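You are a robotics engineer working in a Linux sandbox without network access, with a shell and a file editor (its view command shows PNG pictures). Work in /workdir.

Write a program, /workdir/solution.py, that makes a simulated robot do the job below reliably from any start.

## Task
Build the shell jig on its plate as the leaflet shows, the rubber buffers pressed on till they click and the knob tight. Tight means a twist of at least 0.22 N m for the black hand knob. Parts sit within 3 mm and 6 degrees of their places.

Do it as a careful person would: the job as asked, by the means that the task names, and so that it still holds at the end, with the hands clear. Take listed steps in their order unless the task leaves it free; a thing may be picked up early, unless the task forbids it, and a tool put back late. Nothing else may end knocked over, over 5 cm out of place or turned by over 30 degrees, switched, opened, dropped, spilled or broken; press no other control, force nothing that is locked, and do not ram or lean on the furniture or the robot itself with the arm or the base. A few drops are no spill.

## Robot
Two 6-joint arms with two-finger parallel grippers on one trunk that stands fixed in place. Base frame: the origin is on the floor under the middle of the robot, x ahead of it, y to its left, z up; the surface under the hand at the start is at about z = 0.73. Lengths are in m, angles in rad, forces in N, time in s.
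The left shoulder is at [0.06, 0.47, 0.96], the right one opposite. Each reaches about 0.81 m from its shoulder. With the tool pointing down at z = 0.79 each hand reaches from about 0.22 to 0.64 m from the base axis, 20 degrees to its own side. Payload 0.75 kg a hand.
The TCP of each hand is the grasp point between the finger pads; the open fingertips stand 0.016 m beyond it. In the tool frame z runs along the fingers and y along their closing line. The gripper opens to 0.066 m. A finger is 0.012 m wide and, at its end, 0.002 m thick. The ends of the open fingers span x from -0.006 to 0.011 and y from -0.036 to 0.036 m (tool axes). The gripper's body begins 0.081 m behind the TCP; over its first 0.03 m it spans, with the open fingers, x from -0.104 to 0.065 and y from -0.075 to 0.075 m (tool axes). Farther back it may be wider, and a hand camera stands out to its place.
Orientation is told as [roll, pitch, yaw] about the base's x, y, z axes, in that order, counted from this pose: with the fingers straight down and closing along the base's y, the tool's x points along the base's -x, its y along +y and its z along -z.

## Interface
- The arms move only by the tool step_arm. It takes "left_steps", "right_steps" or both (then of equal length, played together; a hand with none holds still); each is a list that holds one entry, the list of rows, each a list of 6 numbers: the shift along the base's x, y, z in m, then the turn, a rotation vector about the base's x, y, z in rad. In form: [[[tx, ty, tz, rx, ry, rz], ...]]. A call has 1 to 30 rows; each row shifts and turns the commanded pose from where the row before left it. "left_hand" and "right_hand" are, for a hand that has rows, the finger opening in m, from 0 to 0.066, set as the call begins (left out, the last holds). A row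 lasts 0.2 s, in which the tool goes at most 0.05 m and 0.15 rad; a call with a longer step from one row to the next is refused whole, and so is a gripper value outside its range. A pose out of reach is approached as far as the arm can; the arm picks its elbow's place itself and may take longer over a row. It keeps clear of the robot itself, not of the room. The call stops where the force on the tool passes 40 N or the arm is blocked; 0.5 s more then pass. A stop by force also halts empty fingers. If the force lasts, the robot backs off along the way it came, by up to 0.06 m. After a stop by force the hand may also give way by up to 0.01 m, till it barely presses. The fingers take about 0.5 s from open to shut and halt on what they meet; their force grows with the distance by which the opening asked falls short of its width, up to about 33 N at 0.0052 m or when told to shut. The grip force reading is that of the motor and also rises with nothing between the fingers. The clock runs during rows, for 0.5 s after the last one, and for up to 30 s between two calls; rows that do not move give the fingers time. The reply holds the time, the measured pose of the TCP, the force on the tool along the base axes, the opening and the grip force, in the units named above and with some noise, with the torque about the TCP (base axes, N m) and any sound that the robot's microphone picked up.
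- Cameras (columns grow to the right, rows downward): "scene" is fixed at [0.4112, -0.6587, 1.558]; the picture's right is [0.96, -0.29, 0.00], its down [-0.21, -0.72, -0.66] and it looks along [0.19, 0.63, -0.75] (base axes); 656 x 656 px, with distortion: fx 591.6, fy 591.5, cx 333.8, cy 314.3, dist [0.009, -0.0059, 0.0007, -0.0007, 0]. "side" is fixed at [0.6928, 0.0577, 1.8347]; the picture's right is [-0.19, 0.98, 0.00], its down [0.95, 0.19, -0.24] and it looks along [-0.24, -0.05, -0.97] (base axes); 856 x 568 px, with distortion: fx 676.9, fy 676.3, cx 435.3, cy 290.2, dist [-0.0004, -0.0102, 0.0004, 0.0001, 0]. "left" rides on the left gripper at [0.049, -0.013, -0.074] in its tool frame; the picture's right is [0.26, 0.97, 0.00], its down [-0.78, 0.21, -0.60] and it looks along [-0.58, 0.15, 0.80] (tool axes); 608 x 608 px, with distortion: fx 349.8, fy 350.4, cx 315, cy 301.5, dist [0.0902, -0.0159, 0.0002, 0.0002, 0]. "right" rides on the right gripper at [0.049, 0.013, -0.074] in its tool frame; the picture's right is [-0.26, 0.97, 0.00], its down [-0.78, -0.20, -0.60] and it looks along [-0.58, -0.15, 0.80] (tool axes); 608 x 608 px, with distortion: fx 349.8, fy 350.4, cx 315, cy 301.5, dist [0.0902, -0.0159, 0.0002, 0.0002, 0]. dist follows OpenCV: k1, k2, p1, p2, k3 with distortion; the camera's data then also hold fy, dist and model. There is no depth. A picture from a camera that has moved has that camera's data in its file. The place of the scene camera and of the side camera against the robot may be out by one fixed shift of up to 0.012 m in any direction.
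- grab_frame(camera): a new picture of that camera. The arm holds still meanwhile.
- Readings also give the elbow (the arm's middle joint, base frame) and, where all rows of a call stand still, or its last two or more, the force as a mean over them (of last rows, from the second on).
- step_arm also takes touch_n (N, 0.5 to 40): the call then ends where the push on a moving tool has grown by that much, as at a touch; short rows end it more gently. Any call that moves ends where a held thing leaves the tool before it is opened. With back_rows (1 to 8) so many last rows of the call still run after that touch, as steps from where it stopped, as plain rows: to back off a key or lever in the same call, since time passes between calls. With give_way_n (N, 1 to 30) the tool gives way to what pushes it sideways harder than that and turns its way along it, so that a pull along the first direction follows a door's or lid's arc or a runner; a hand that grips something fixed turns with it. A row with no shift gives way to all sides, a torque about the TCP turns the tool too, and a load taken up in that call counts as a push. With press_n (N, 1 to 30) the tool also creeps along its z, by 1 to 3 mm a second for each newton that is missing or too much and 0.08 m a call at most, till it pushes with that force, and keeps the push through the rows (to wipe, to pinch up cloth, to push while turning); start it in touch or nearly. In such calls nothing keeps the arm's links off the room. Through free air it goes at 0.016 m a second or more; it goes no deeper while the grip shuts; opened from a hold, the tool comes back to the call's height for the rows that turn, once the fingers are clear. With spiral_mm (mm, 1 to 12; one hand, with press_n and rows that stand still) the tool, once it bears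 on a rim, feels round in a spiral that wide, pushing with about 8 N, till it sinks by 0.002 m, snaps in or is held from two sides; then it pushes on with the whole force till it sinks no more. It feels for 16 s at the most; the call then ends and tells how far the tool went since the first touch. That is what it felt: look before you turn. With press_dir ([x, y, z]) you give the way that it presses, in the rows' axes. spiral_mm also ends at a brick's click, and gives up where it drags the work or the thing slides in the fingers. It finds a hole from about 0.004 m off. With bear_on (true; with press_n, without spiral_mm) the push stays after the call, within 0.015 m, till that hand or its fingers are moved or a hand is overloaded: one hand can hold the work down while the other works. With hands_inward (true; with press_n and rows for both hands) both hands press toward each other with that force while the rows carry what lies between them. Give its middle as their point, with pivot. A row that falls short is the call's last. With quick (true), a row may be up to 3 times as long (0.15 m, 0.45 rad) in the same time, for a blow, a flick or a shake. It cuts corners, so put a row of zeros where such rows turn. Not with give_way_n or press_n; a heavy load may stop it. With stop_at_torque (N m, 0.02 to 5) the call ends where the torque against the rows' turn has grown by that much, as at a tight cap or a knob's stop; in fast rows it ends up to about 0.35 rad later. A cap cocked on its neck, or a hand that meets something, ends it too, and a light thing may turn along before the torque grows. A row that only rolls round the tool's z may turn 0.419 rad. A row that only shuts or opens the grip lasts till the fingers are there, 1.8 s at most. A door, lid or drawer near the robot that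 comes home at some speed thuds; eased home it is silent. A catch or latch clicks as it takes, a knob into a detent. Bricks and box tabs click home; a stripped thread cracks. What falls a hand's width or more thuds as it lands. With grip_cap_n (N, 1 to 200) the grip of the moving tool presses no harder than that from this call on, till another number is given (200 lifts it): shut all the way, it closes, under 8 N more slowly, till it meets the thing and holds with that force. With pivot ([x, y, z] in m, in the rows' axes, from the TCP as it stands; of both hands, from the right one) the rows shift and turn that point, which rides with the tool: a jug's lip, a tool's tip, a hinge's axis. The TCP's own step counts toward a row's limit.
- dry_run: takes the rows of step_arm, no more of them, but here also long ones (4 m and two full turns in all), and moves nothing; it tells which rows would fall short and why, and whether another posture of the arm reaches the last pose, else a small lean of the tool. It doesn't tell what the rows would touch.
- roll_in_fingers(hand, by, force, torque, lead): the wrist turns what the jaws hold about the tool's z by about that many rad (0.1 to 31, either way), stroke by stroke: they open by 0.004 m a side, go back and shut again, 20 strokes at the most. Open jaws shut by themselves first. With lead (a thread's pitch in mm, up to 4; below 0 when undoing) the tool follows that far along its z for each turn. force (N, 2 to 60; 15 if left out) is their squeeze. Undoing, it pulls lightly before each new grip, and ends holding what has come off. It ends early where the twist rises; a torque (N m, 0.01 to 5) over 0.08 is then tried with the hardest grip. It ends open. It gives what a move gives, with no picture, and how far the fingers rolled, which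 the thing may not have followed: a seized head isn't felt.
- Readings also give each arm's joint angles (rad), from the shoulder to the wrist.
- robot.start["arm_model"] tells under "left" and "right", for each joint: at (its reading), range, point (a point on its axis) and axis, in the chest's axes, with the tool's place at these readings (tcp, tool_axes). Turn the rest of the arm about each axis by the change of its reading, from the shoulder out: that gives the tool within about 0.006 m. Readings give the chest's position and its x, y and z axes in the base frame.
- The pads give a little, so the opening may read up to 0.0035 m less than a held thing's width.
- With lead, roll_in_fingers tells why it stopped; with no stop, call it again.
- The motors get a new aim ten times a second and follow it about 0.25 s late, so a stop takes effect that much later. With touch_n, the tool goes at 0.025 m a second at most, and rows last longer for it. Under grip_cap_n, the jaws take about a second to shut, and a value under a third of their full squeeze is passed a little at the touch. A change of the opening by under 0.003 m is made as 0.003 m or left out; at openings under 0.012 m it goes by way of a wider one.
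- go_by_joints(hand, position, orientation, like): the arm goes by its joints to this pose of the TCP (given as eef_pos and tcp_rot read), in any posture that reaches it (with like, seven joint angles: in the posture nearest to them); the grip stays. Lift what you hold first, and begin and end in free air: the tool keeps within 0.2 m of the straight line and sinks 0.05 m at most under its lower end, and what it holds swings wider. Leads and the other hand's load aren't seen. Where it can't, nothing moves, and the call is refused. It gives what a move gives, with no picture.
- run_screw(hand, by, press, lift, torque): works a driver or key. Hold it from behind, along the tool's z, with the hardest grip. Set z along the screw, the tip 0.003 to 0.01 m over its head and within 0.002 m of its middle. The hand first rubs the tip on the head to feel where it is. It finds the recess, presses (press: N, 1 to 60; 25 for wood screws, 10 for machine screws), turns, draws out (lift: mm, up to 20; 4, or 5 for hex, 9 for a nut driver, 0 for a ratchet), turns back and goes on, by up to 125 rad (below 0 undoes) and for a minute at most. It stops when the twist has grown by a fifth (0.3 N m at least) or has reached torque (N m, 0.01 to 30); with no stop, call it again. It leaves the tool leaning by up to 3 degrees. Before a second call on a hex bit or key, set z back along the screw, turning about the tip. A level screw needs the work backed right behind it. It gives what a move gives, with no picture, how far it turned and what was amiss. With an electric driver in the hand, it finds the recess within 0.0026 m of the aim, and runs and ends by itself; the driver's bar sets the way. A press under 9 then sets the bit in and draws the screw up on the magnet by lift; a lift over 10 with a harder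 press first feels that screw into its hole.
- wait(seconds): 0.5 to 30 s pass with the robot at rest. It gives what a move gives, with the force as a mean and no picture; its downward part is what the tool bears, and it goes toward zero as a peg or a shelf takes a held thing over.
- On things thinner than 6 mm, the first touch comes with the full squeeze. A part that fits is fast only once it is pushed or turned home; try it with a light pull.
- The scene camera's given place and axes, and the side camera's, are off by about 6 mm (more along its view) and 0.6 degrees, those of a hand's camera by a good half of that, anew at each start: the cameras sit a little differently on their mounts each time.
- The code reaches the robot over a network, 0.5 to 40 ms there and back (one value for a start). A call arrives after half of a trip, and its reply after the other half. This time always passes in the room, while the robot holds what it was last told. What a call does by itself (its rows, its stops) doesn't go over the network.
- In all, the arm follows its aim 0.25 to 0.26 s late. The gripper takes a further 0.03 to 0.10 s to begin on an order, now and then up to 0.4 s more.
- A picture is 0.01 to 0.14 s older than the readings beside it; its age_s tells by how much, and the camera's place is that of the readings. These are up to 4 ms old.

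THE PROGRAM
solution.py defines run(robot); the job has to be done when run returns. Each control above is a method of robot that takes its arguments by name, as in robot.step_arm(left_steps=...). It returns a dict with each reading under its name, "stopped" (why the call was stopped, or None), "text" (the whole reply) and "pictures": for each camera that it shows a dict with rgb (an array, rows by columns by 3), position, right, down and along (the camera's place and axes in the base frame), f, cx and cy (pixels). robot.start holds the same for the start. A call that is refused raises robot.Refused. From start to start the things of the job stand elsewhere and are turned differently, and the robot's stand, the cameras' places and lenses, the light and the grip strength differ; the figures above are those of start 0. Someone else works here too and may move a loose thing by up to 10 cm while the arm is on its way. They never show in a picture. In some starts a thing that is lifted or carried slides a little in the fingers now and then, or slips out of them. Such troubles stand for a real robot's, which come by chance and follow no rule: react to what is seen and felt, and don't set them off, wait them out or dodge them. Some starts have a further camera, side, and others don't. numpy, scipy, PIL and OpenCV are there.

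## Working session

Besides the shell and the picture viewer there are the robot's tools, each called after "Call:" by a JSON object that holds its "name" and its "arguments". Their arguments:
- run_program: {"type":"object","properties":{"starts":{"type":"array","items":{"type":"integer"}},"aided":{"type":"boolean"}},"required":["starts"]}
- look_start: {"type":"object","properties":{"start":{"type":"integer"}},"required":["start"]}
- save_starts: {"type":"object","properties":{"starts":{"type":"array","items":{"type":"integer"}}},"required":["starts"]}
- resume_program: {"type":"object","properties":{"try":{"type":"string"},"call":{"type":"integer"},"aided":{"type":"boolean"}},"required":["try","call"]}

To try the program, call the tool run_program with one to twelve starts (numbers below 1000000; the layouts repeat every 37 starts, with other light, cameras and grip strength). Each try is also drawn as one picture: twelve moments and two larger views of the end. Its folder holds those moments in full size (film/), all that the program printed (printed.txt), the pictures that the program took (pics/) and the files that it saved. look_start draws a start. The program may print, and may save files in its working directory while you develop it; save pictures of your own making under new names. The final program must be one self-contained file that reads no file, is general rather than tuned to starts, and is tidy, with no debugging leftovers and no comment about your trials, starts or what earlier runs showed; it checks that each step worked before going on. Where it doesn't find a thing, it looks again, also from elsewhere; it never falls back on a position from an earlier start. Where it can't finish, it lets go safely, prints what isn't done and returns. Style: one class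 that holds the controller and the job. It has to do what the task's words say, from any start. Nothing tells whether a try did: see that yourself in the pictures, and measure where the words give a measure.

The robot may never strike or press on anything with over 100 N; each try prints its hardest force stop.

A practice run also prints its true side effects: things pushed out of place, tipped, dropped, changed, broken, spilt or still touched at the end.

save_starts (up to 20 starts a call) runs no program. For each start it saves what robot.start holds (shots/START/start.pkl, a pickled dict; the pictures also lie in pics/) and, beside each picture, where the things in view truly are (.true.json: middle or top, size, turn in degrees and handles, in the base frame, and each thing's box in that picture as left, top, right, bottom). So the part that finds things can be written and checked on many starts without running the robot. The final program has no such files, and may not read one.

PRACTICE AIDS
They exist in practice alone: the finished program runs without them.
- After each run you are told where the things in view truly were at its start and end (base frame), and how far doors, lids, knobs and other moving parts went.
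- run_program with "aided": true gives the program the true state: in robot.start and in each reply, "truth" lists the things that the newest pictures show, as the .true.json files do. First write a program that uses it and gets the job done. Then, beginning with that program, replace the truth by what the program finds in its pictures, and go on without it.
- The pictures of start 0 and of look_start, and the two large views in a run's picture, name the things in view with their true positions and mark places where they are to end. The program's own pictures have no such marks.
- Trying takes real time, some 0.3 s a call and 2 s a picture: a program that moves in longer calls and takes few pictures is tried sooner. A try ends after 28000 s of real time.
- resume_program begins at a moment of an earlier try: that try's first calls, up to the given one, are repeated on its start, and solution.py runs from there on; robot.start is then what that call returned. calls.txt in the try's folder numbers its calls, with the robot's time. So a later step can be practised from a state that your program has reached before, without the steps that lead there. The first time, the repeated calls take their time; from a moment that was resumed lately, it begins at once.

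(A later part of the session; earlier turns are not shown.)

```bash
cd /workdir && cat src/g1_shapes.py src/g2_view.py
```

```text
# ---------------------------------------------------------------- small geometry
EX, EY, EZ = np.eye(3)
STILL = np.eye(4)


def turn(vector):
    """Rotation matrix of a rotation vector."""
    return cv2.Rodrigues(np.asarray(vector, float))[0]


def turn_between(new, old):
    """Rotation vector that takes the axes `old` to the axes `new`."""
    return Rotation.from_matrix(new @ old.T).as_rotvec()


def unit(v):
    return v / np.maximum(np.linalg.norm(v, axis=-1, keepdims=True), 1e-12)


def wrap(angle):
    return (angle + np.pi) % (2 * np.pi) - np.pi


def pose(R=None, p=(0, 0, 0)):
    T = np.eye(4)
    T[:3, 3] = p
    if R is not None:
        T[:3, :3] = R
    return T


def inverse(T):
    return pose(T[:3, :3].T, -T[:3, :3].T @ T[:3, 3])


def apply(T, points):
    return np.asarray(points, float) @ T[:3, :3].T + T[:3, 3]


def nudged(T, twist, about=None):
    """T turned by twist[:3] about a point (its origin by default) and shifted by twist[3:]."""
    about = T[:3, 3] if about is None else about
    R = turn(twist[:3])
    return pose(R @ T[:3, :3], about + R @ (T[:3, 3] - about) + twist[3:])


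def twist_between(new, old):
    return np.r_[turn_between(new[:3, :3], old[:3, :3]), new[:3, 3] - old[:3, 3]]


# ---------------------------------------------------------------- shapes (drawn in mm)
def ring(outline, z):
    return np.c_[np.asarray(outline, float), np.full(len(outline), float(z))]


def circle(r, x=0, y=0, n=32):
    a = np.arange(n) * 2 * np.pi / n
    return np.c_[x + r * np.cos(a), y + r * np.sin(a)]


def oblong(x0, x1, y0, y1, r=0):
    if not r:
        return np.array([(x1, y1), (x0, y1), (x0, y0), (x1, y0)], float)
    a = np.linspace(0, np.pi / 2, 6)
    middles = oblong(x0 + r, x1 - r, y0 + r, y1 - r)
    return np.vstack([m + r * np.c_[np.cos(a + k * np.pi / 2), np.sin(a + k * np.pi / 2)]
                      for k, m in enumerate(middles)])


def slab(outline, z0, z1):
    return [ring(outline, z0), ring(outline, z1)]


def lathe(profile, x=0, y=0):
    return [ring(circle(r, x, y), z) for r, z in profile]


def loft_edges(rings, step):
    """Points on the edges of a surface through rings, with tangents and both faces' normals."""
    rings = np.array(rings)
    along = np.roll(rings, -1, axis=1) - rings
    across = np.diff(rings, axis=0)
    faces = unit(np.cross(along[:-1] + along[1:], across))
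    up = np.tile(EZ, (1, rings.shape[1], 1))
    rising = np.sign(across[:, 0, 2]) if len(rings) > 1 else [-1, 1]
    capped = np.concatenate([-up * rising[0], faces, up * rising[-1]])
    start, span, one, two = (np.concatenate([a.reshape(-1, 3), b.reshape(-1, 3)]) for a, b in (
        (rings, rings[:-1]), (along, across), (capped[:-1], faces), (capped[1:], np.roll(faces, 1, axis=1))))
    length = np.linalg.norm(span, axis=1)
    count = np.floor(length / step + 0.9173).astype(int)
    k = np.repeat(np.arange(len(count)), count)
    share = (np.arange(len(k)) - np.repeat(np.cumsum(count) - count, count) + 0.5) / count[k]
    sharp = ((one * two).sum(1) < 0.9) | (len(rings) == 1)
    return start[k] + share[:, None] * span[k], unit(span[k]), one[k], two[k], sharp[k], length[k] / count[k]


def voxels(lofts, size):
    """The solid that the lofts enclose, as a grid that stays a little inside its surface."""
    points = np.vstack([r for rings in lofts for r in rings])
    low, high = points.min(0) - 2 * size, points.max(0) + 2 * size
    nx, ny, nz = np.ceil((high - low) / size).astype(int)
    grid = np.zeros((nz, ny, nx), np.uint8)
    for k in range(nz):
        z = low[2] + (k + 0.5) * size
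        for rings in lofts:
            for a, b in zip(rings, rings[1:]):
                if (a[0, 2] < z) != (b[0, 2] < z):
                    cut = a + (b - a) * (z - a[0, 2]) / (b[0, 2] - a[0, 2])
                    corners = np.round(((cut[:, :2] - low[:2]) / size - 0.5) * 16).astype(np.int32)
                    grid[k] ^= cv2.fillPoly(np.zeros((ny, nx), np.uint8), [corners], 1, shift=4)
        grid[k] = cv2.erode(grid[k], np.ones((3, 3), np.uint8))
    grid[1:-1] &= grid[2:] & grid[:-2]
    return Record(grid=grid > 0, low=low / 1000, high=high / 1000, size=size / 1000)


def thinned(points, size):
    cells = np.round(points / size).astype(np.int64)
    return points[np.unique(cells @ (1 << 40, 1 << 20, 1), return_index=True)[1]]


def shape(*pieces):
    """Edges, solids and skin of a thing. A piece is (lofts, frame, edge step, voxel size or None)."""
    edges, solids, skin = [], [], []
    for lofts, frame, step, size in pieces:
        R = frame[:3, :3]
        for rings in lofts:
            point, tangent, one, two, sharp, length = loft_edges(rings, step)
            edges.append((apply(frame, point / 1000), tangent @ R.T, one @ R.T, two @ R.T, sharp, length / 1000))
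        if size:
            solid = voxels(lofts, size)
            cells = np.argwhere(solid.grid & ~ndimage.binary_erosion(solid.grid))[:, ::-1]
            solids.append((frame, solid))
            skin.append(apply(frame, solid.low + (cells + 0.5) * solid.size))
    point, tangent, one, two, sharp, length = (np.concatenate(c) for c in zip(*edges))
    return Record(point=point, tangent=tangent, one=one, two=two, sharp=sharp, length=length, solids=solids,
                  skin=thinned(np.vstack([point] + skin), 0.0007), outline=thinned(point, 0.003))
# ---------------------------------------------------------------- pictures
def make_view(picture):
    axes = np.array([picture['right'], picture['down'], picture['along']], float).T
    image = cv2.GaussianBlur(np.asarray(picture['rgb'], np.float32), (0, 0), 0.6)
    return Record(T=pose(Rotation.from_matrix(axes).as_matrix(), picture['position']), image=image,
                  f=np.array([picture['f'], picture.get('fy', picture['f'])]),
                  centre=np.array([picture['cx'], picture['cy']]),
                  dist=np.array(picture.get('dist', np.zeros(5)), float),
                  hidden=np.zeros(image.shape[:2], bool))


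def project(view, points):
    local = (points - view.T[:3, 3]) @ view.T[:3, :3]
    depth = np.maximum(local[:, 2], 1e-3)
    x, y = local[:, 0] / depth, local[:, 1] / depth
    k1, k2, p1, p2 = view.dist[:4]
    r2 = np.minimum(x * x + y * y, 2.5)
    gain = 1 + k1 * r2 + k2 * r2 * r2
    return np.c_[x * gain + 2 * p1 * x * y + p2 * (r2 + 2 * x * x),
                 y * gain + 2 * p2 * x * y + p1 * (r2 + 2 * y * y)] * view.f + view.centre


def rays(view, pixels):
    matrix = np.array([[view.f[0], 0, view.centre[0]], [0, view.f[1], view.centre[1]], [0, 0, 1]])
    flat = cv2.undistortPoints(np.asarray(pixels, float).reshape(-1, 1, 2), matrix, view.dist).reshape(-1, 2)
    return unit(np.c_[flat, np.ones(len(flat))] @ view.T[:3, :3].T)


def on_level(view, pixels, z):
    """Where the rays through the pixels meet the level z."""
    way = rays(view, pixels)
    return view.T[:3, 3] + way * ((z - view.T[2, 3]) / np.minimum(way[:, 2], -1e-3))[:, None]


def in_sight(view, pixels):
    height, width = view.hidden.shape
    inside = ((pixels > 3) & (pixels < (width - 4, height - 4))).all(1)
    u, v = np.clip(pixels + 0.5, 0, (width - 1, height - 1)).astype(int).T
    return inside & ~view.hidden[v, u]


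def covered(eye, points, bodies):
    """Which of the points lie behind one of the bodies, seen from the eye."""
    result = np.zeros(len(points), bool)
    for body in bodies:
        for frame, solid in body.shape.solids:
            into = inverse(body.T @ frame)
            start = apply(into, points)
            way = apply(into, eye) - start
            far = np.linalg.norm(way, axis=1)
            way = way / far[:, None] + 1e-9
            a, b = (solid.low - start) / way, (solid.high - start) / way
            enter = np.maximum(np.minimum(a, b).max(1), 0.0007)
            leave = np.minimum(np.maximum(a, b).min(1), far)
            k = np.nonzero((leave > enter) & ~result)[0]
            if len(k):
                t = enter[k, None] + (leave - enter)[k, None] * np.linspace(0.01, 0.99, 24) ** 1.3
                cell = ((start[k, None] + t[..., None] * way[k, None] - solid.low) / solid.size).astype(int)
                cell = np.clip(cell, 0, np.array(solid.grid.shape[::-1]) - 1)
                result[k] = solid.grid[cell[..., 2], cell[..., 1], cell[..., 0]].any(1)
    return result


def visible_edges(view, body, bodies, spacing=3.0):
    """Indices of evenly spread edge points of the body that the view should show."""
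    s = body.shape
    eye = apply(inverse(body.T), view.T[:3, 3])
    sight = eye - s.point
    one, two = (s.one * sight).sum(1) > 0, (s.two * sight).sum(1) > 0
    k = np.nonzero((one != two) | (s.sharp & one))[0]
    points = apply(body.T, s.point[k])
    pixels = project(view, points)
    keep = in_sight(view, pixels) & ((points - view.T[:3, 3]) @ view.T[:3, 2] > 0.015)
    k, points, pixels = k[keep], points[keep], pixels[keep]
    onward = project(view, points + (s.tangent[k] * s.length[k, None]) @ body.T[:3, :3].T)
    count = np.floor(np.cumsum(np.minimum(np.linalg.norm(onward - pixels, axis=1) / spacing, 1)) + 0.5)
    keep = np.diff(count, prepend=0) > 0
    k, points = k[keep], points[keep]
    return k[~covered(view.T[:3, 3], points, bodies)]


def match_edges(view, points, tangents, sigma):
    """For each edge point: how far off (px) the likeliest edge of the picture runs, how that
    changes as the point moves (px per m), and how far the match can be trusted."""
    pixels = project(view, points)
    along = unit(project(view, points + 1e-4 * tangents) - pixels)
    normal = np.c_[-along[:, 1], along[:, 0]]
    reach = int(np.ceil(2.5 * sigma))
    offsets = np.arange(-reach - 1.5, reach + 2)
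    lines = []
    for side in (-1.5, 0, 1.5):
        at = (pixels[:, None] + side * along[:, None] + offsets[:, None] * normal[:, None]).astype(np.float32)
        lines.append(cv2.remap(view.image, at[..., 0], at[..., 1], cv2.INTER_LINEAR, borderMode=cv2.BORDER_REPLICATE))
    profile = sum(lines) / 3
    step = np.linalg.norm(np.diff(profile, axis=1), axis=2)
    a, b, c = step[:, :-2], step[:, 1:-1], step[:, 2:]
    slant = np.linalg.norm(lines[2] - lines[0], axis=2)
    slant = (slant[:, 1:-2] + slant[:, 2:-1]) / 6
    strength = np.maximum(b - 1.5 * slant, 0) * ((b > a) & (b >= c) & (b > 3.5))
    off = np.arange(-reach, reach + 1) + np.clip(0.5 * (a - c) / np.minimum(a - 2 * b + c, -1e-6), -0.5, 0.5)
    weight = (strength / (strength + 8)) ** 2 * np.exp(-0.5 * (off / sigma) ** 2)
    best = np.arange(len(points)), weight.argmax(1)
    off = off[best]
    trust = weight[best] / (weight.sum(1) + 0.1) * in_sight(view, pixels + off[:, None] * normal)
    slope = np.stack([((project(view, points + 1e-5 * e) - pixels) * normal).sum(1) for e in np.eye(3)], 1) / 1e-5
    return off, slope, trust


def edge_points(view, movers, bodies, spacing=3.0):
    picks = [(body, visible_edges(view, body, bodies, spacing)) for body in movers]
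    return (np.vstack([apply(body.T, body.shape.point[k]) for body, k in picks]),
            np.vstack([body.shape.tangent[k] @ body.T[:3, :3].T for body, k in picks]))


def as_if_moved(view, motion):
    """The view in which things look as if they had made the motion."""
    return Record(**{**vars(view), 'T': inverse(motion) @ view.T})


def align(view, movers, bodies, centre, spread, reach, motion=STILL):
    """The motion that lays the movers' edges on the picture's. `spread` is its covariance beforehand,
    as a twist about `centre`; `reach` is how far (px) edges are sought at first."""
    stiffness = np.linalg.inv(spread)
    coarse = np.geomspace(max(reach, 1.2), 1.2, 2 + int(4 * np.log(max(reach, 1.2))))
    for sigmas in (coarse, (1.2, 0.8, 0.8)):
        points, tangents = edge_points(as_if_moved(view, motion), movers, bodies)
        if len(points) < 8:
            return Record(motion=STILL, spread=spread, score=0.0, count=0)
        for sigma in sigmas:
            off, slope, trust = match_edges(as_if_moved(view, motion), points, tangents, sigma)
            rows = np.c_[np.cross(points - centre, slope), slope]
            weight = trust / ((2.5 * sigma) ** 2 + (slope ** 2).sum(1) * 0.0005 ** 2)
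            known = stiffness + rows.T @ (rows * weight[:, None])
            twist = twist_between(motion @ pose(p=centre), pose(p=centre))
            motion = motion @ nudged(STILL, np.linalg.solve(known, rows.T @ (weight * off) - stiffness @ twist), centre)
    return Record(motion=motion, spread=np.linalg.inv(known), score=trust.mean(), count=len(points))


def edge_maps(view):
    """For twelve directions, how near each pixel is to an edge across that direction."""
    smooth = cv2.GaussianBlur(view.image, (0, 0), 1.0)
    gx, gy = cv2.Sobel(smooth, cv2.CV_32F, 1, 0) / 8, cv2.Sobel(smooth, cv2.CV_32F, 0, 1) / 8
    maps = []
    for a in np.arange(12) * np.pi / 12:
        across = np.linalg.norm(gx * np.cos(a) + gy * np.sin(a), axis=2)
        edge = np.maximum(across - 2 * np.linalg.norm(gy * np.cos(a) - gx * np.sin(a), axis=2), 0)
        edge = cv2.dilate(edge / (edge + 4) * ~view.hidden, np.ones((5, 5)))
        maps.append(np.pad(cv2.GaussianBlur(edge, (0, 0), 2.5), 1))
    return np.array(maps)


def edge_directions(view, points, tangents):
    """The pixels of edge points, and which of the twelve edge maps belongs to each."""
    pixels = project(view, points)
    along = project(view, points + 1e-4 * tangents) - pixels
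    return pixels, np.round(np.arctan2(along[:, 0], -along[:, 1]) * 12 / np.pi).astype(int) % 12


def nearness(maps, pixels, direction):
    u, v = np.clip(pixels + 1.5, 0, np.array(maps.shape[:0:-1]) - 1).astype(int).transpose(2, 0, 1)
    return maps[direction, v, u]


def search(view, movers, bodies, centre, spread, tries):
    """Like `align`, for a motion that may be large: the likeliest of many are followed up."""
    points, tangents = edge_points(view, movers, bodies, 12 if len(movers) > 1 else 6)
    if len(points) < 4:
        return Record(motion=STILL, spread=spread, score=0.0, count=0)
    direction = edge_directions(view, points, tangents)[1]
    twists = np.random.default_rng(0).multivariate_normal(np.zeros(6), 1.5 * spread, tries)
    scores = []
    for some in np.array_split(twists, tries // 500):
        moved = (points - centre) @ Rotation.from_rotvec(some[:, :3]).as_matrix().transpose(0, 2, 1)
        pixels = project(view, (moved + centre + some[:, None, 3:]).reshape(-1, 3)).reshape(len(some), -1, 2)
        scores.append(nearness(view.maps, pixels, direction).sum(1))
    fits = [align(view, movers, bodies, centre, spread, 7, nudged(STILL, twists[k], centre))
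            for k in np.argsort(-np.concatenate(scores))[:6]]
    return max(fits, key=lambda fit: fit.score ** 2 * fit.count)


def find_again(view, body, bodies, centre, usual, unusual, starts=(STILL,)):
    """The motion of a body within its usual spread, unless one fits clearly better that lies within the
    unusual spread around one of the `starts`. Also tells whether that is so."""
    near = align(view, [body], bodies, centre, usual, 6)
    best, bar = near, max(near.score + 0.04, 0.4)
    for start in starts:
        moved = Record(**{**vars(body), 'T': start @ body.T})
        far = search(view, [moved], [moved if other is body else other for other in bodies], apply(start, centre), unusual, 4000)
        if far.score > bar and far.count > 0.5 * near.count:
            best, bar = Record(**{**vars(far), 'motion': far.motion @ start}), far.score
    return best, best is not near
```

```bash
cd /workdir && cat src/g3_arm.py src/g4_things.py; cat dev.py ed.py lg.sh
```

```text
# ---------------------------------------------------------------- the arms
SHOULDER = {'left': np.array([0.06, 0.47, 0.96]), 'right': np.array([0.06, -0.47, 0.96])}
MIRROR = {'left': np.array([-1, 1, 1, -1, 1, -1]), 'right': np.ones(6)}
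AXES = np.array([EZ, EY, EY, EZ, EY, EZ])
LINKS = np.array([(0, 0, 0), (0, 0, 0), (0.0595, 0, 0.3), (0, 0, 0.3), (0, 0, 0), (0, 0, 0)])
UPPER_ARM, FOREARM, WRIST_TO_TCP = np.linalg.norm(LINKS[2]), LINKS[3, 2], 0.1997
PAD, TIP, TIP_SIZE = np.array([(2.7, 0, 12), (2.7, 0, 17), (5, 1.75, 0)]) / 1000

# What is unknown of an arm: where its joints read zero, how they sag, where its base and its hand sit,
# and a small rest that changes from move to move.
ZERO, SAG, BASE, TOOL, REST = np.s_[:6], np.s_[6:12], np.s_[12:15], np.s_[15:21], np.s_[21:]
ERROR_SPREAD = np.r_[0.025, 0.02, 0.02, [0.05] * 3, 0, [0.002] * 2, [0.008] * 3, [0.012] * 3, [0.008] * 3, [0.001] * 3,
                     [0.001] * 3, [0.0005] * 3]


def chain(side, q):
    """The TCP's pose, and each joint's axis and place, at the joint angles q."""
    R, p, axes, places = np.eye(3), SHOULDER[side], [], []
    for angle, axis, link in zip(q, AXES, LINKS):
        p = p + R @ link
        R = R @ turn(axis * angle)
        axes.append(R @ axis)
        places.append(p)
    return pose(R, p + WRIST_TO_TCP * R[:, 2]), np.array(axes), np.array(places)


def joints_for(side, T):
    """Joint angles that bring the TCP to T (one pose or many), or as near as the stretched arm gets."""
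    x, y, z = (T[..., :3, 3] - WRIST_TO_TCP * T[..., :3, 2] - SHOULDER[side]).T
    far = (x * x + y * y + z * z - UPPER_ARM ** 2 - FOREARM ** 2) / (2 * UPPER_ARM * FOREARM)
    bend, kink = np.arccos(np.clip(far, -1, 1)), np.arctan2(LINKS[2, 0], LINKS[2, 2])
    waist = np.arctan2(y, x)
    lift = np.arctan2(np.hypot(x, y), z) - np.arctan2(FOREARM * np.sin(bend), UPPER_ARM + FOREARM * np.cos(bend))
    forearm = Rotation.from_euler('ZY', np.array([waist, lift + bend]).T).as_matrix()
    R = np.einsum('...ki,...kj->ij...', forearm, T[..., :3, :3])
    return np.array([waist, lift - kink, bend + kink, np.arctan2(R[1, 2], R[0, 2]),
                     np.arccos(np.clip(R[2, 2], -1, 1)), np.arctan2(R[2, 1], -R[2, 0])]).T


def torques(side, q, point, force):
    """The joint torques that push with a force at a point."""
    _, axes, places = chain(side, q)
    return np.cross(axes, point - places) @ force


def weight_torques(side, q, load=0.0):
    """The joint torques that carry the arm and a load (kg) in its hand."""
    T, axes, places = chain(side, q)
    masses = ((places[1:3].mean(0), 0.8, 2), (places[2:4].mean(0), 0.75, 3),
              (apply(T, (-0.025, 0, -0.11)), 0.75, 6), (apply(T, (0, 0, 0.05)), load, 6))
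    return sum(9.81 * mass * np.cross(axes, at - places)[:, 2] * (np.arange(6) < borne_by)
               for at, mass, borne_by in masses)


def true_hand(side, q, error, load=0.0):
    """Where the hand truly is when the joints read q."""
    T = chain(side, q + error[ZERO] - error[SAG] * weight_torques(side, q, load))[0]
    T = T @ nudged(np.eye(4), error[TOOL] + error[REST])
    return pose(T[:3, :3], T[:3, 3] + error[BASE])


def joints_to_read(side, T, error, load=0.0):
    """What the joints read when the hand truly is at T."""
    T = pose(T[:3, :3], T[:3, 3] - error[BASE]) @ inverse(nudged(np.eye(4), error[TOOL] + error[REST]))
    q = joints_for(side, T) - error[ZERO]
    return q + error[SAG] * weight_torques(side, q, load)


def error_slopes(side, q, error, load, about):
    """How the hand turns about a point and shifts with each of the arm's errors."""
    T, axes, places = chain(side, q + error[ZERO])
    about = about - error[BASE]
    joints = np.c_[axes, np.cross(axes, about - places)]
    own = T[:3, :3].T
    tool = np.r_[np.c_[own, np.cross(own, about - T[:3, 3])], np.c_[0 * own, own]]
    return np.r_[joints, -joints * weight_torques(side, q, load)[:, None], np.eye(6)[3:], tool, tool].T


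LOWEST = np.array([-1.9, -1.6, 0.36, -2.7, 0.3, -2.85])
HIGHEST = np.array([1.9, 1.15, 2.75, 2.7, 2.05, 2.85])
STIFFNESS = np.array([45, 125, 100, 20, 55, 15])
# A joint sags under the weight that it carries, and trails its aim by its friction (rad, rad per N m).
DROOP = np.array([0, 0.0029, 0.0023, 0.011, 0.005, 0.02])
FRICTION = np.array([0.0028, 0.0045, 0.007, 0.003, 0.003, 0.003])
LOAD_FRICTION = np.array([0, 0.0015, 0, 0, 0, 0])


def usual_lag(side, q, way, load):
    own, carried = weight_torques(side, q), weight_torques(side, q, load)
    return way * (FRICTION + LOAD_FRICTION * np.abs(carried)) + DROOP * own + (carried - own) / STIFFNESS


def tool_axes(heading, lean, roll=0.0):
    """Fingers down, leaning toward a heading, and rolled about their length."""
    return turn(EZ * heading) @ turn(-EY * lean) @ np.diag([-1.0, 1, -1]) @ turn(EZ * roll)


def heading_to(side, point):
    return np.arctan2(*(point - SHOULDER[side])[1::-1])


def shifted(T, by):
    return pose(T[:3, :3], T[:3, 3] + by)


def between(start, end, step):
    """Poses along the straight way from start (left out) to end."""
    twist = twist_between(end, start)
    count = int(np.ceil(max(np.linalg.norm(twist[3:]), 0.2 * np.linalg.norm(twist[:3]), 1e-9) / step))
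    return [nudged(start, twist * k / count) for k in range(1, count + 1)]


# ---------------------------------------------------------------- the kit (mm)
# The board's frame lies on the mat under the middle of the jig; a part's lies in the middle of its foot.
MAT, MAT_THICK = (-176.5, 138.5, -404.5, 405), 12
PLATE, PLATE_TOP = (-100, 100, -203.3, 170.2), 14.7
BLOCK, BLOCK_TOP = (84.9, 124.7, -375.2, -245.5), 11.7
PLATE_LABEL, MAT_LABEL = (-88.9, -71, -187.9, -112.9), (-176.5, -162.3, -75.4, 75.4)
POST_Y, STUD_Y, PIN_Y, STUD_HIGH = 148.2, -158.3, -186.3, 41.3
SLOT_X, RIB_Y, PEG_X = 24, 62, 56
SHELF = {'low rib': 72.1, 'tall rib': 94.9}
RACK = ('low rib', 'tall rib', 'low rib', 'long rib', 'long rib')
RACK_X, RACK_Y, RACK_PITCH, RACK_HIGH = -10, 216, 43, 21.5
SHELL = (98, 125, 135)
UPRIGHT = pose(turn(EX * np.pi / 2))


def bore(r, x, y, top, bottom, chamfer=1.2):
    return lathe([(r + chamfer, top), (r, top - chamfer), (r, bottom)], x, y)


def board_shape():
    plate = [slab(oblong(*PLATE, 8), 0, PLATE_TOP), bore(5.2, 0, POST_Y, PLATE_TOP, 4),
             bore(4.2, 0, PIN_Y, PLATE_TOP, 4)]
    for x in (-SLOT_X, SLOT_X):
        plate.append([ring(oblong(x - 6.4 - wider, x + 6.4 + wider, -60.6 - wider, 60.6 + wider), PLATE_TOP - deep)
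                      for wider, deep in ((1.2, 0), (0, 1.2), (0, 10.7))])
    block = [slab(oblong(*BLOCK, 3), 0, BLOCK_TOP), bore(5.2, 104, -270.8, BLOCK_TOP, 2, 0.1),
             bore(4.2, 104, -345.1, BLOCK_TOP, 2, 0.1)]
    stud = [lathe([(3.9, PLATE_TOP), (3.9, PLATE_TOP + STUD_HIGH - 1), (2.9, PLATE_TOP + STUD_HIGH)], 0, STUD_Y)]
    cheeks = [slab(oblong(-12, 12, -3.2, 3.2) + (RACK_X + x, RACK_Y + RACK_PITCH * k + y), 0, RACK_HIGH)
              for k in range(len(RACK)) for x in (-45, 45) for y in (-10.2, 10.2)]
    printed = [[ring(oblong(*PLATE_LABEL), PLATE_TOP)], [ring(oblong(*MAT_LABEL), 0)], [ring(oblong(*MAT), 0)]]
    return shape((plate, STILL, 1.5, 0.7), (block, STILL, 1.5, 0.7), (stud, STILL, 1.5, 0.5),
                 (cheeks, STILL, 2, 0.8), (printed, STILL, 2, None))


def arc(wide, high, x0, x1, n):
    t = np.linspace(np.arccos(x0 / wide), np.arccos(x1 / wide), n)
    return np.c_[wide * np.cos(t), high * np.sin(t)]


def rib_piece(half):
    return [slab(np.vstack([half, half[::-1] * (-1, 1)]), -6, 6)], UPRIGHT, 2, 0.6


def long_rib_shape():
    wide, high = np.array(SHELL[1:]) * np.sqrt(1 - (SLOT_X / SHELL[0]) ** 2)
    slot, floor, chamfer = 6.3, 54.6, 3

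    def lip(x, lower=0.0):
        return x, high * np.sqrt(1 - (x / wide) ** 2) - chamfer - lower

    return shape(rib_piece(np.vstack([
        [(60, -10), (60, 0)], arc(wide, high, wide, RIB_Y + slot + chamfer, 16),
        [lip(RIB_Y + slot, 1.5), (RIB_Y + slot, floor), (RIB_Y - slot, floor), lip(RIB_Y - slot)],
        arc(wide, high, RIB_Y - slot - chamfer, slot + chamfer, 8), [lip(slot), (slot, floor)]])))


def cross_rib_shape(kind, y):
    wide, high = np.array(SHELL[::2]) * np.sqrt(1 - (y / SHELL[1]) ** 2)
    shelf, slot, wall = SHELF[kind], 6.5, 43
    half = np.vstack([[(SLOT_X - slot, 0), (SLOT_X - slot, 55.8), (SLOT_X + slot, 55.8), (SLOT_X + slot, 0)],
                      arc(wide, high, wide, wide * np.sqrt(1 - (shelf / high) ** 2), 12), [(wall, shelf)],
                      arc(wide, high, wall, 3, 9)])
    pegs = [lathe([(3.8, shelf), (3.8, shelf + 9), (2.8, shelf + 10)], x) for x in (-PEG_X, PEG_X)]
    return shape(rib_piece(half), (pegs, STILL, 1.5, 0.5))


def star(inset):
    a = np.arange(60) * np.pi / 30
    r = np.interp(np.abs(wrap(5 * a - np.pi / 2)), np.linspace(0, np.pi, 7), (19.7, 19.6, 19.2, 18.4, 17.5, 17.1, 16.9)) - inset
    return np.c_[r * np.cos(a), r * np.sin(a)]


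def kit_shapes():
    def small(*lofts):
        return shape((lofts, STILL, 1, 0.4))

    buffer = lathe([(4, 10), (4, 0.5), (4.5, 0), (10, 0), (10, 14), (7, 17)])
    return {
        'board': board_shape(),
        'long rib': long_rib_shape(),
        'tall rib': cross_rib_shape('tall rib', 0),
        'low rib': cross_rib_shape('low rib', RIB_Y),
        'buffer': small(buffer),
        'squeezed buffer': small([level * (0.975, 0.925, 0.975) + 0.2 * EZ for level in buffer]),
        'post': small(lathe([(4, 0), (5, 1), (5, 10), (10, 10), (10, 38), (8, 40)])),
        'pin': small(lathe([(3, 0), (4, 1), (4, 10), (7, 10), (7, 28), (4, 28), (4, 37), (3, 38)])),
        'sleeve': small(lathe([(9, 0), (9, 18)]), lathe([(5.4, 18), (4.4, 17), (4.4, 1), (5.4, 0)])),
        'strap': small(slab(oblong(-36.5, 36.5, -13, 13, 3), 0, 12),
                       bore(4.4, 3.5, 0, 12, 0), bore(4.4, -24.6, 0, 12, 0)),
        'knob': small(lathe([(8.2, 0), (8.2, 9.3)]), [ring(star(0), 9.3), ring(star(0), 21.3), ring(star(2.7), 24)]),
    }


# ---------------------------------------------------------------- the hand (mm, tool frame)
OPEN, SHUT = 0.066, 0.004
# Cuts through a finger: z, x from and to, and y from and to, counted outward from its pad.
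FINGER = ((17, -2.3, 7.7, 0, 1.75), (-30, -18.7, 17.2, 4.35, 22), (-47, -23, 23, 6, 23.5), (-51.5, -24, 32, 6.5, 22),
          (-68, -16, 22, 5.5, 29))


def finger_rings(sign):
    return [ring(oblong(x0, x1, *sorted((sign * y0, sign * y1))), z) for z, x0, x1, y0, y1 in FINGER[::-1]]


def fingertips_shape(gap):
    """The outlines of both fingers' ends, by which a hand's camera finds how it sits."""
    tips = shape(*(([finger_rings(sign)[-2:]], pose(p=sign * gap / 2 * EY), 0.6, None) for sign in (-1, 1)))
    tips.sharp[:] = False
    at_root = tips.point[:, 2] < (FINGER[1][0] + 0.5) / 1000
    tips.one[at_root] = tips.two[at_root]
    return tips


def skin_points(rings, step):
    """Points all over a surface through rings."""
    levels = [a + (b - a) * t for a, b in zip(rings, rings[1:])
              for t in np.linspace(0, 1, 2 + int(abs(b[0, 2] - a[0, 2]) / step))]
    return thinned(np.vstack([loft_edges([level], step)[0] for level in levels]), step) / 1000


FINGER_SKIN = np.vstack([skin_points(finger_rings(1)[-2:], 2.5), skin_points(finger_rings(1)[:-1], 5)])
PALM = [skin_points(slab(oblong(-27, 20, -75, 75), -100, -75), 8),
        skin_points(slab(oblong(-104, -30, -26, 26), -142, -92), 9),
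        skin_points(slab(oblong(20, 64, -25, 25), -93, -71), 6),
        skin_points(slab(circle(38), -235, -100), 14)]


def hand_skin(gap):
    finger = FINGER_SKIN + gap / 2 * EY
    return np.vstack([finger, finger * (1, -1, 1), *PALM])


def hand_mask(view, hand, gap, whole=False):
    """Which pixels of a view the fingers of a hand fill, or the whole hand."""
    pieces = [loft_edges(piece, 2)[0] / 1000 + sign * gap / 2 * EY
              for sign in (-1, 1) for piece in zip(finger_rings(sign), finger_rings(sign)[1:])]
    mask = np.zeros(view.hidden.shape, np.uint8)
    for points in pieces + PALM * whole:
        local = apply(inverse(view.T) @ hand, points)
        pixels = project(view, apply(hand, points[local[:, 2] > 0.4 * np.linalg.norm(local, axis=1)]))
        if len(pixels) > 2:
            cv2.fillConvexPoly(mask, cv2.convexHull(np.round(pixels).astype(np.int32)), 1)
    return cv2.dilate(mask, np.ones((7, 7), np.uint8)) > 0


import pickle,glob,time,sys
import build
exec(build.core())
from lib0 import save,tile,pk,load,truth
np.set_printoptions(linewidth=200,suppress=True)
def mm(v): return (np.array(v)*1000).round(1)
def readq(r,h): return np.array(r[h+'_joint angles'])[[0,1,3,4,5,6]]*MIRROR[h]
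def zoom(v,c,half,n=400,S=None,up=None,only=None):
    "virtual camera from the same eye looking at c; half = half width (m) at c"
    z=unit(c-v.T[:3,3]); u=EZ if up is None else np.array(up,float); x=unit(np.cross(z,u)); y=np.cross(z,x)
    g=(np.arange(n)+0.5-n/2)/(n/2)*half; P=c+g[None,:,None]*x+g[:,None,None]*y
    uv=project(v,P.reshape(-1,3)).reshape(n,n,2).astype(np.float32)
    im=np.clip(cv2.remap(v.image,uv[...,0],uv[...,1],cv2.INTER_CUBIC),0,255).astype(np.uint8)
    d=np.linalg.norm(c-v.T[:3,3])
    for b in only or S or []:
        k=visible_edges(v,b,S,2); Q=apply(b.T,b.shape.point[k])-v.T[:3,3]
        for q in Q:
            u=np.array([q@x,q@y])/(q@z)*d/half*n/2+n/2-0.5
            if abs(u-n/2).max()<n/2: cv2.circle(im,tuple((u*16).astype(int)),14,(255,0,0),-1,cv2.LINE_AA,4)
    return im
def label(im,t):
    im=np.ascontiguousarray(im); cv2.putText(im,str(t),(3,14),0,0.5,(0,0,255),1); return im
_K={}
def shapes():
    if not _K: _K.update(kit_shapes())
    return _K
def rundir(r): return sorted(glob.glob('/workdir/runs/%03d_*'%r))[0] if isinstance(r,int) else r
def getview(r,n,D=None):
    d=rundir(r); D=D or pk(d+'/dev.pkl'); v=Record(**D['views'][n])
    v.rgb=cv2.imread(d+'/im%03d.jpg'%n)[...,::-1].copy(); v.image=cv2.GaussianBlur(v.rgb.astype(np.float32),(0,0),0.6); v.hidden=np.zeros(v.image.shape[:2],bool)
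    if hasattr(v,'hand'): v.hidden=hand_mask(v,v.T@inverse(v.mount),v.gap)
    v.maps=edge_maps(v)
    for b in v.bodies: b.shape=shapes()[b.kind]
    return v
def overlay(v,S=None,sc=1):
    S=S or v.bodies; im=cv2.resize(np.clip(v.image,0,255).astype(np.uint8),None,fx=sc,fy=sc,interpolation=cv2.INTER_CUBIC)
    for b in S:
        k=visible_edges(v,b,S,4)
        if not len(k): continue
        P=apply(b.T,b.shape.point[k]); off,_,tr=match_edges(v,P,b.shape.tangent[k]@b.T[:3,:3].T,1)
        for u,t in zip(project(v,P),tr): cv2.circle(im,tuple((((u+0.5)*sc-0.5)*16).astype(int)),14,(0,90,255) if t>0.3 else (255,0,0),-1,cv2.LINE_AA,4)
    return label(im[::-1,::-1].copy() if getattr(v,'cam','') in SHOULDER else im,getattr(v,'n',''))
def offline(v):
    b=JigBuilder.__new__(JigBuilder); b.shapes=shapes(); b.bodies=list(v.bodies); b.board=b.bodies[0]; b.chart_ground()
    b.arms=[Record(side=s,held=None,mat_colour=np.array([115.,134,123])) for s in SHOULDER]; b.left,b.right=b.arms; return b
def mock(O):
    class R: start=load(0)
    b=JigBuilder(R); b.lay_out(pose(p=(O[0],O[1],0.742))); b.chart_ground(); return b
def show(h,b):
    T=h.T@h.H; R=T[:3,:3]; pad=mm(apply(h.H,PAD))
    return '%s cost %.1f pad %s lean %.0f skew %.0f cam %s heading %.0f open %.0f q %s'%(h.arm.side,h.cost,pad,np.degrees(np.arccos(-R[2,2])),np.degrees(np.arcsin(R[2,1])),'under' if R[2,0]<=0 else 'over',np.degrees(np.arctan2(-R[1,0],-R[0,0])),h.opening*1000,b.joints(h.arm,T).round(2))
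def built(O,n=5):
    b=mock(O); b.bodies=[b.board]
    for pl in b.places[:n]:
        pl.part=b.body(pl.kind,b.target(pl),fixed=True); pl.part.placed=True; b.bodies.append(pl.part)
    return b
def fromck(d,name):
    b=mock((0.5,0.03))
    class U(pickle.Unpickler):
        def persistent_load(_,k): return b.shapes[k]
    vars(b).update(U(open('/workdir/runs/%s/ck_%s.pkl'%(d,name),'rb')).load()); b.chart_ground(); return b
def loc(b,p): return mm(apply(inverse(b.board.T),middle(p)))
def sub(f,a,b,n=1):
    f=f if '.' in f else __import__('glob').glob('/workdir/src/%s*.py'%f)[0]
    s=open(f).read(); assert s.count(a)==n,(f,a,s.count(a)); open(f,'w').write(s.replace(a,b))
def method(f,name,new):
    "replace (or append) a method/function"
    import re
    f=__import__('glob').glob('/workdir/src/%s*.py'%f)[0]; s=open(f).read(); ind='    ' if '/c' in f[12:] else ''
    m=re.search(r'^%sdef %s\(.*?(?=^%s[^\s]|\Z)'%(ind,name,ind),s,re.S|re.M)
    new=new.strip('\n')+'\n' if new.strip() else ''
    if m: s=s[:m.start()]+new+(re.search(r'\n*\Z',m.group(0)).group(0)[1:] if new else '')+s[m.end():]
    else: s=s.rstrip('\n')+('\n\n' if ind else '\n\n\n')+new+('' if ind else '\n\n')
    open(f,'w').write(s)
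#!/bin/bash
# lg.sh run start [tail n]
grep -v '^  File\|^    [a-z~^]\|^Traceback\|^               ' $(ls -d runs/$1_start$2)/log.txt | cut -c1-${W:-190} | tail -${3:-30}
```

```bash
cd /workdir && for d in runs/026_*; do echo $d $(grep -h 'real ' $d/printed.txt); done; python -c "import numpy; print(numpy.__version__)"; for d in runs/026_*; do grep -A2 'PLAN' $d/log.txt | grep -v '^--' | awk '/PLAN/{k=$5" "$6} /put /{print k, $0}' | grep buffer | awk '{print $4,$6,$12,$14,$16,$18,$NF}' | tr '\n' ';'; echo; done | cut -c1-600
```

```text
runs/026_start148
runs/026_start149 real 2254 s, of it robot 1219 s, calls 346, pictures 65, sim 1116 s
runs/026_start150 real 3131 s, of it robot 2140 s, calls 456, pictures 102, sim 1852 s
runs/026_start154 real 3367 s, of it robot 2454 s, calls 566, pictures 86, sim 2026 s
runs/026_start157 real 1868 s, of it robot 899 s, calls 273, pictures 91, sim 872 s
runs/026_start160 real 3974 s, of it robot 3076 s, calls 658, pictures 92, sim 2286 s
runs/026_start163
runs/026_start167 real 3179 s, of it robot 2253 s, calls 605, pictures 85, sim 1680 s
runs/026_start168 real 3335 s, of it robot 2112 s, calls 514, pictures 104, sim 2098 s
runs/026_start169
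runs/026_start175 real 1348 s, of it robot 655 s, calls 110, pictures 24, sim 622 s
runs/026_start182 real 6609 s, of it robot 4947 s, calls 1313, pictures 253, sim 4498 s
2.3.5

right 1.7 6 6 0 under 0;right 8.6 32 34 12 under 12;right 1.0 0 0 0 under 0;left 3.9 12 12 0 under 0;right 7.3 18 21 10 under 10;right 2.6 30 30 -0 over 0;
right 13.8 30 37 26 under 14;right 13.8 30 37 26 under 14;right 2.3 24 24 0 under 0;left 5.1 26 26 -4 under 4;left 1.6 21 21 0 under 0;left 2.0 27 27 0 under 0;left 1.7 21 21 -0 under 0;
right 2.4 27 27 0 over 0;right 2.8 30 30 -0 over 0;right 4.0 42 42 -0 under 0;right 10.2 24 29 16 under 16;right 11.8 38 41 16 under 16;right 1.1 6 6 0 under 0;left 7.3 24 25 -8 under 8;

right 2.0 15 15 -0 under 0;right 12.7 38 41 16 under 16;right 4.8 42 42 1 over 1;right 11.0 22 28 18 under 18;right 3.3 24 24 -0 over 0;right 1.5 21 21 0 under 0;left 7.2 20 23 -11 under 11;

left 2.1 6 6 0 under 0;right 1.5 0 0 0 under 0;left 1.5 6 6 0 under 0;right 1.5 0 0 0 under 0;left 1.2 0 0 0 over 0;right 2.3 24 24 0 under 0;right 3.6 48 48 0 under 0;right 1.3 15 15 0 under 0;left 1.3 6 6 0 under 0;
left 6.9 26 26 -2 under 2;right 5.4 15 15 0 under 0;right 1.6 18 18 0 under 0;left 3.8 18 18 0 under 0;right 1.3 12 12 0 over 0;left 3.7 21 21 0 under 0;right 3.0 27 27 0 under 0;left 3.8 18 18 0 under 0;left 7.4 27 27 0 under 0;


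right 9.4 32 32 12 under 0;left 2.4 6 6 0 under 0;right 3.5 42 42 0 under 0;right 3.5 42 42 0 under 0;right 11.8 54 54 -1 over 1;right 2.6 48 48 0 over 0;right 9.3 32 32 12 under 0;left 1.3 6 6 1 under 1;left 1.3 6 6 0 under 0;right 2.1 36 36 0 over 0;left 1.5 6 6 0 under 0;left 5.9 42 42 -1 under 1;
```

```bash
cd /workdir && ls runs/026_start154 | grep -v '^im\|^ck' | head -20; ls runs/026_start154/film | head -30; grep -n 'stroke\|STOPPED' runs/026_start154/log.txt | tail -32 | cut -c1-150
```

```text
calls.txt
dev.pkl
film
film.png
log.txt
pics
printed.txt
solution.py
00_0s.png
01_48s.png
02_113s.png
03_222s.png
04_341s.png
05_445s.png
06_666s.png
07_845s.png
08_1165s.png
09_1618s.png
10_1807s.png
11_2027s.png
401:[471 2816s]   stroke 4.3 False -0.00 0.0355
408:[482 2876s]   stroke 6.7 False 0.07 0.0357
409:[488 2912s]   stroke 5.9 False 0.10 0.0357
410:[494 2947s]   stroke 5.2 False 0.02 0.0357
411:[500 2982s]   stroke 4.4 False 0.02 0.0357
412:[506 3019s]   stroke 3.7 False 0.03 0.0357
413:[512 3058s]   stroke 2.9 False 0.05 0.0357
414:[518 3106s]   stroke 2.2 False 0.08 0.0357
415:[524 3161s]   stroke 1.4 False 0.07 0.0357
416:[530 3204s]   stroke 0.7 False 0.10 0.0357
417:   STOPPED 535 stopped in row 7 (right hand): the torque grew by the amount asked; the commanded pose is now the measured one
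418:[535 3227s]   stroke -0.1 True -0.31 0.036
427:   STOPPED 555 stopped in row 3 (right hand): the torque grew by the amount asked; the commanded pose is now the measured one
428:[555 3297s]   stroke 0.0 True -0.09 0.036
429:[558 3305s]   stroke 0.0 False 0.08 0.0537
430:[560 3339s]   stroke 0.0 True 0.73 0.0355
```

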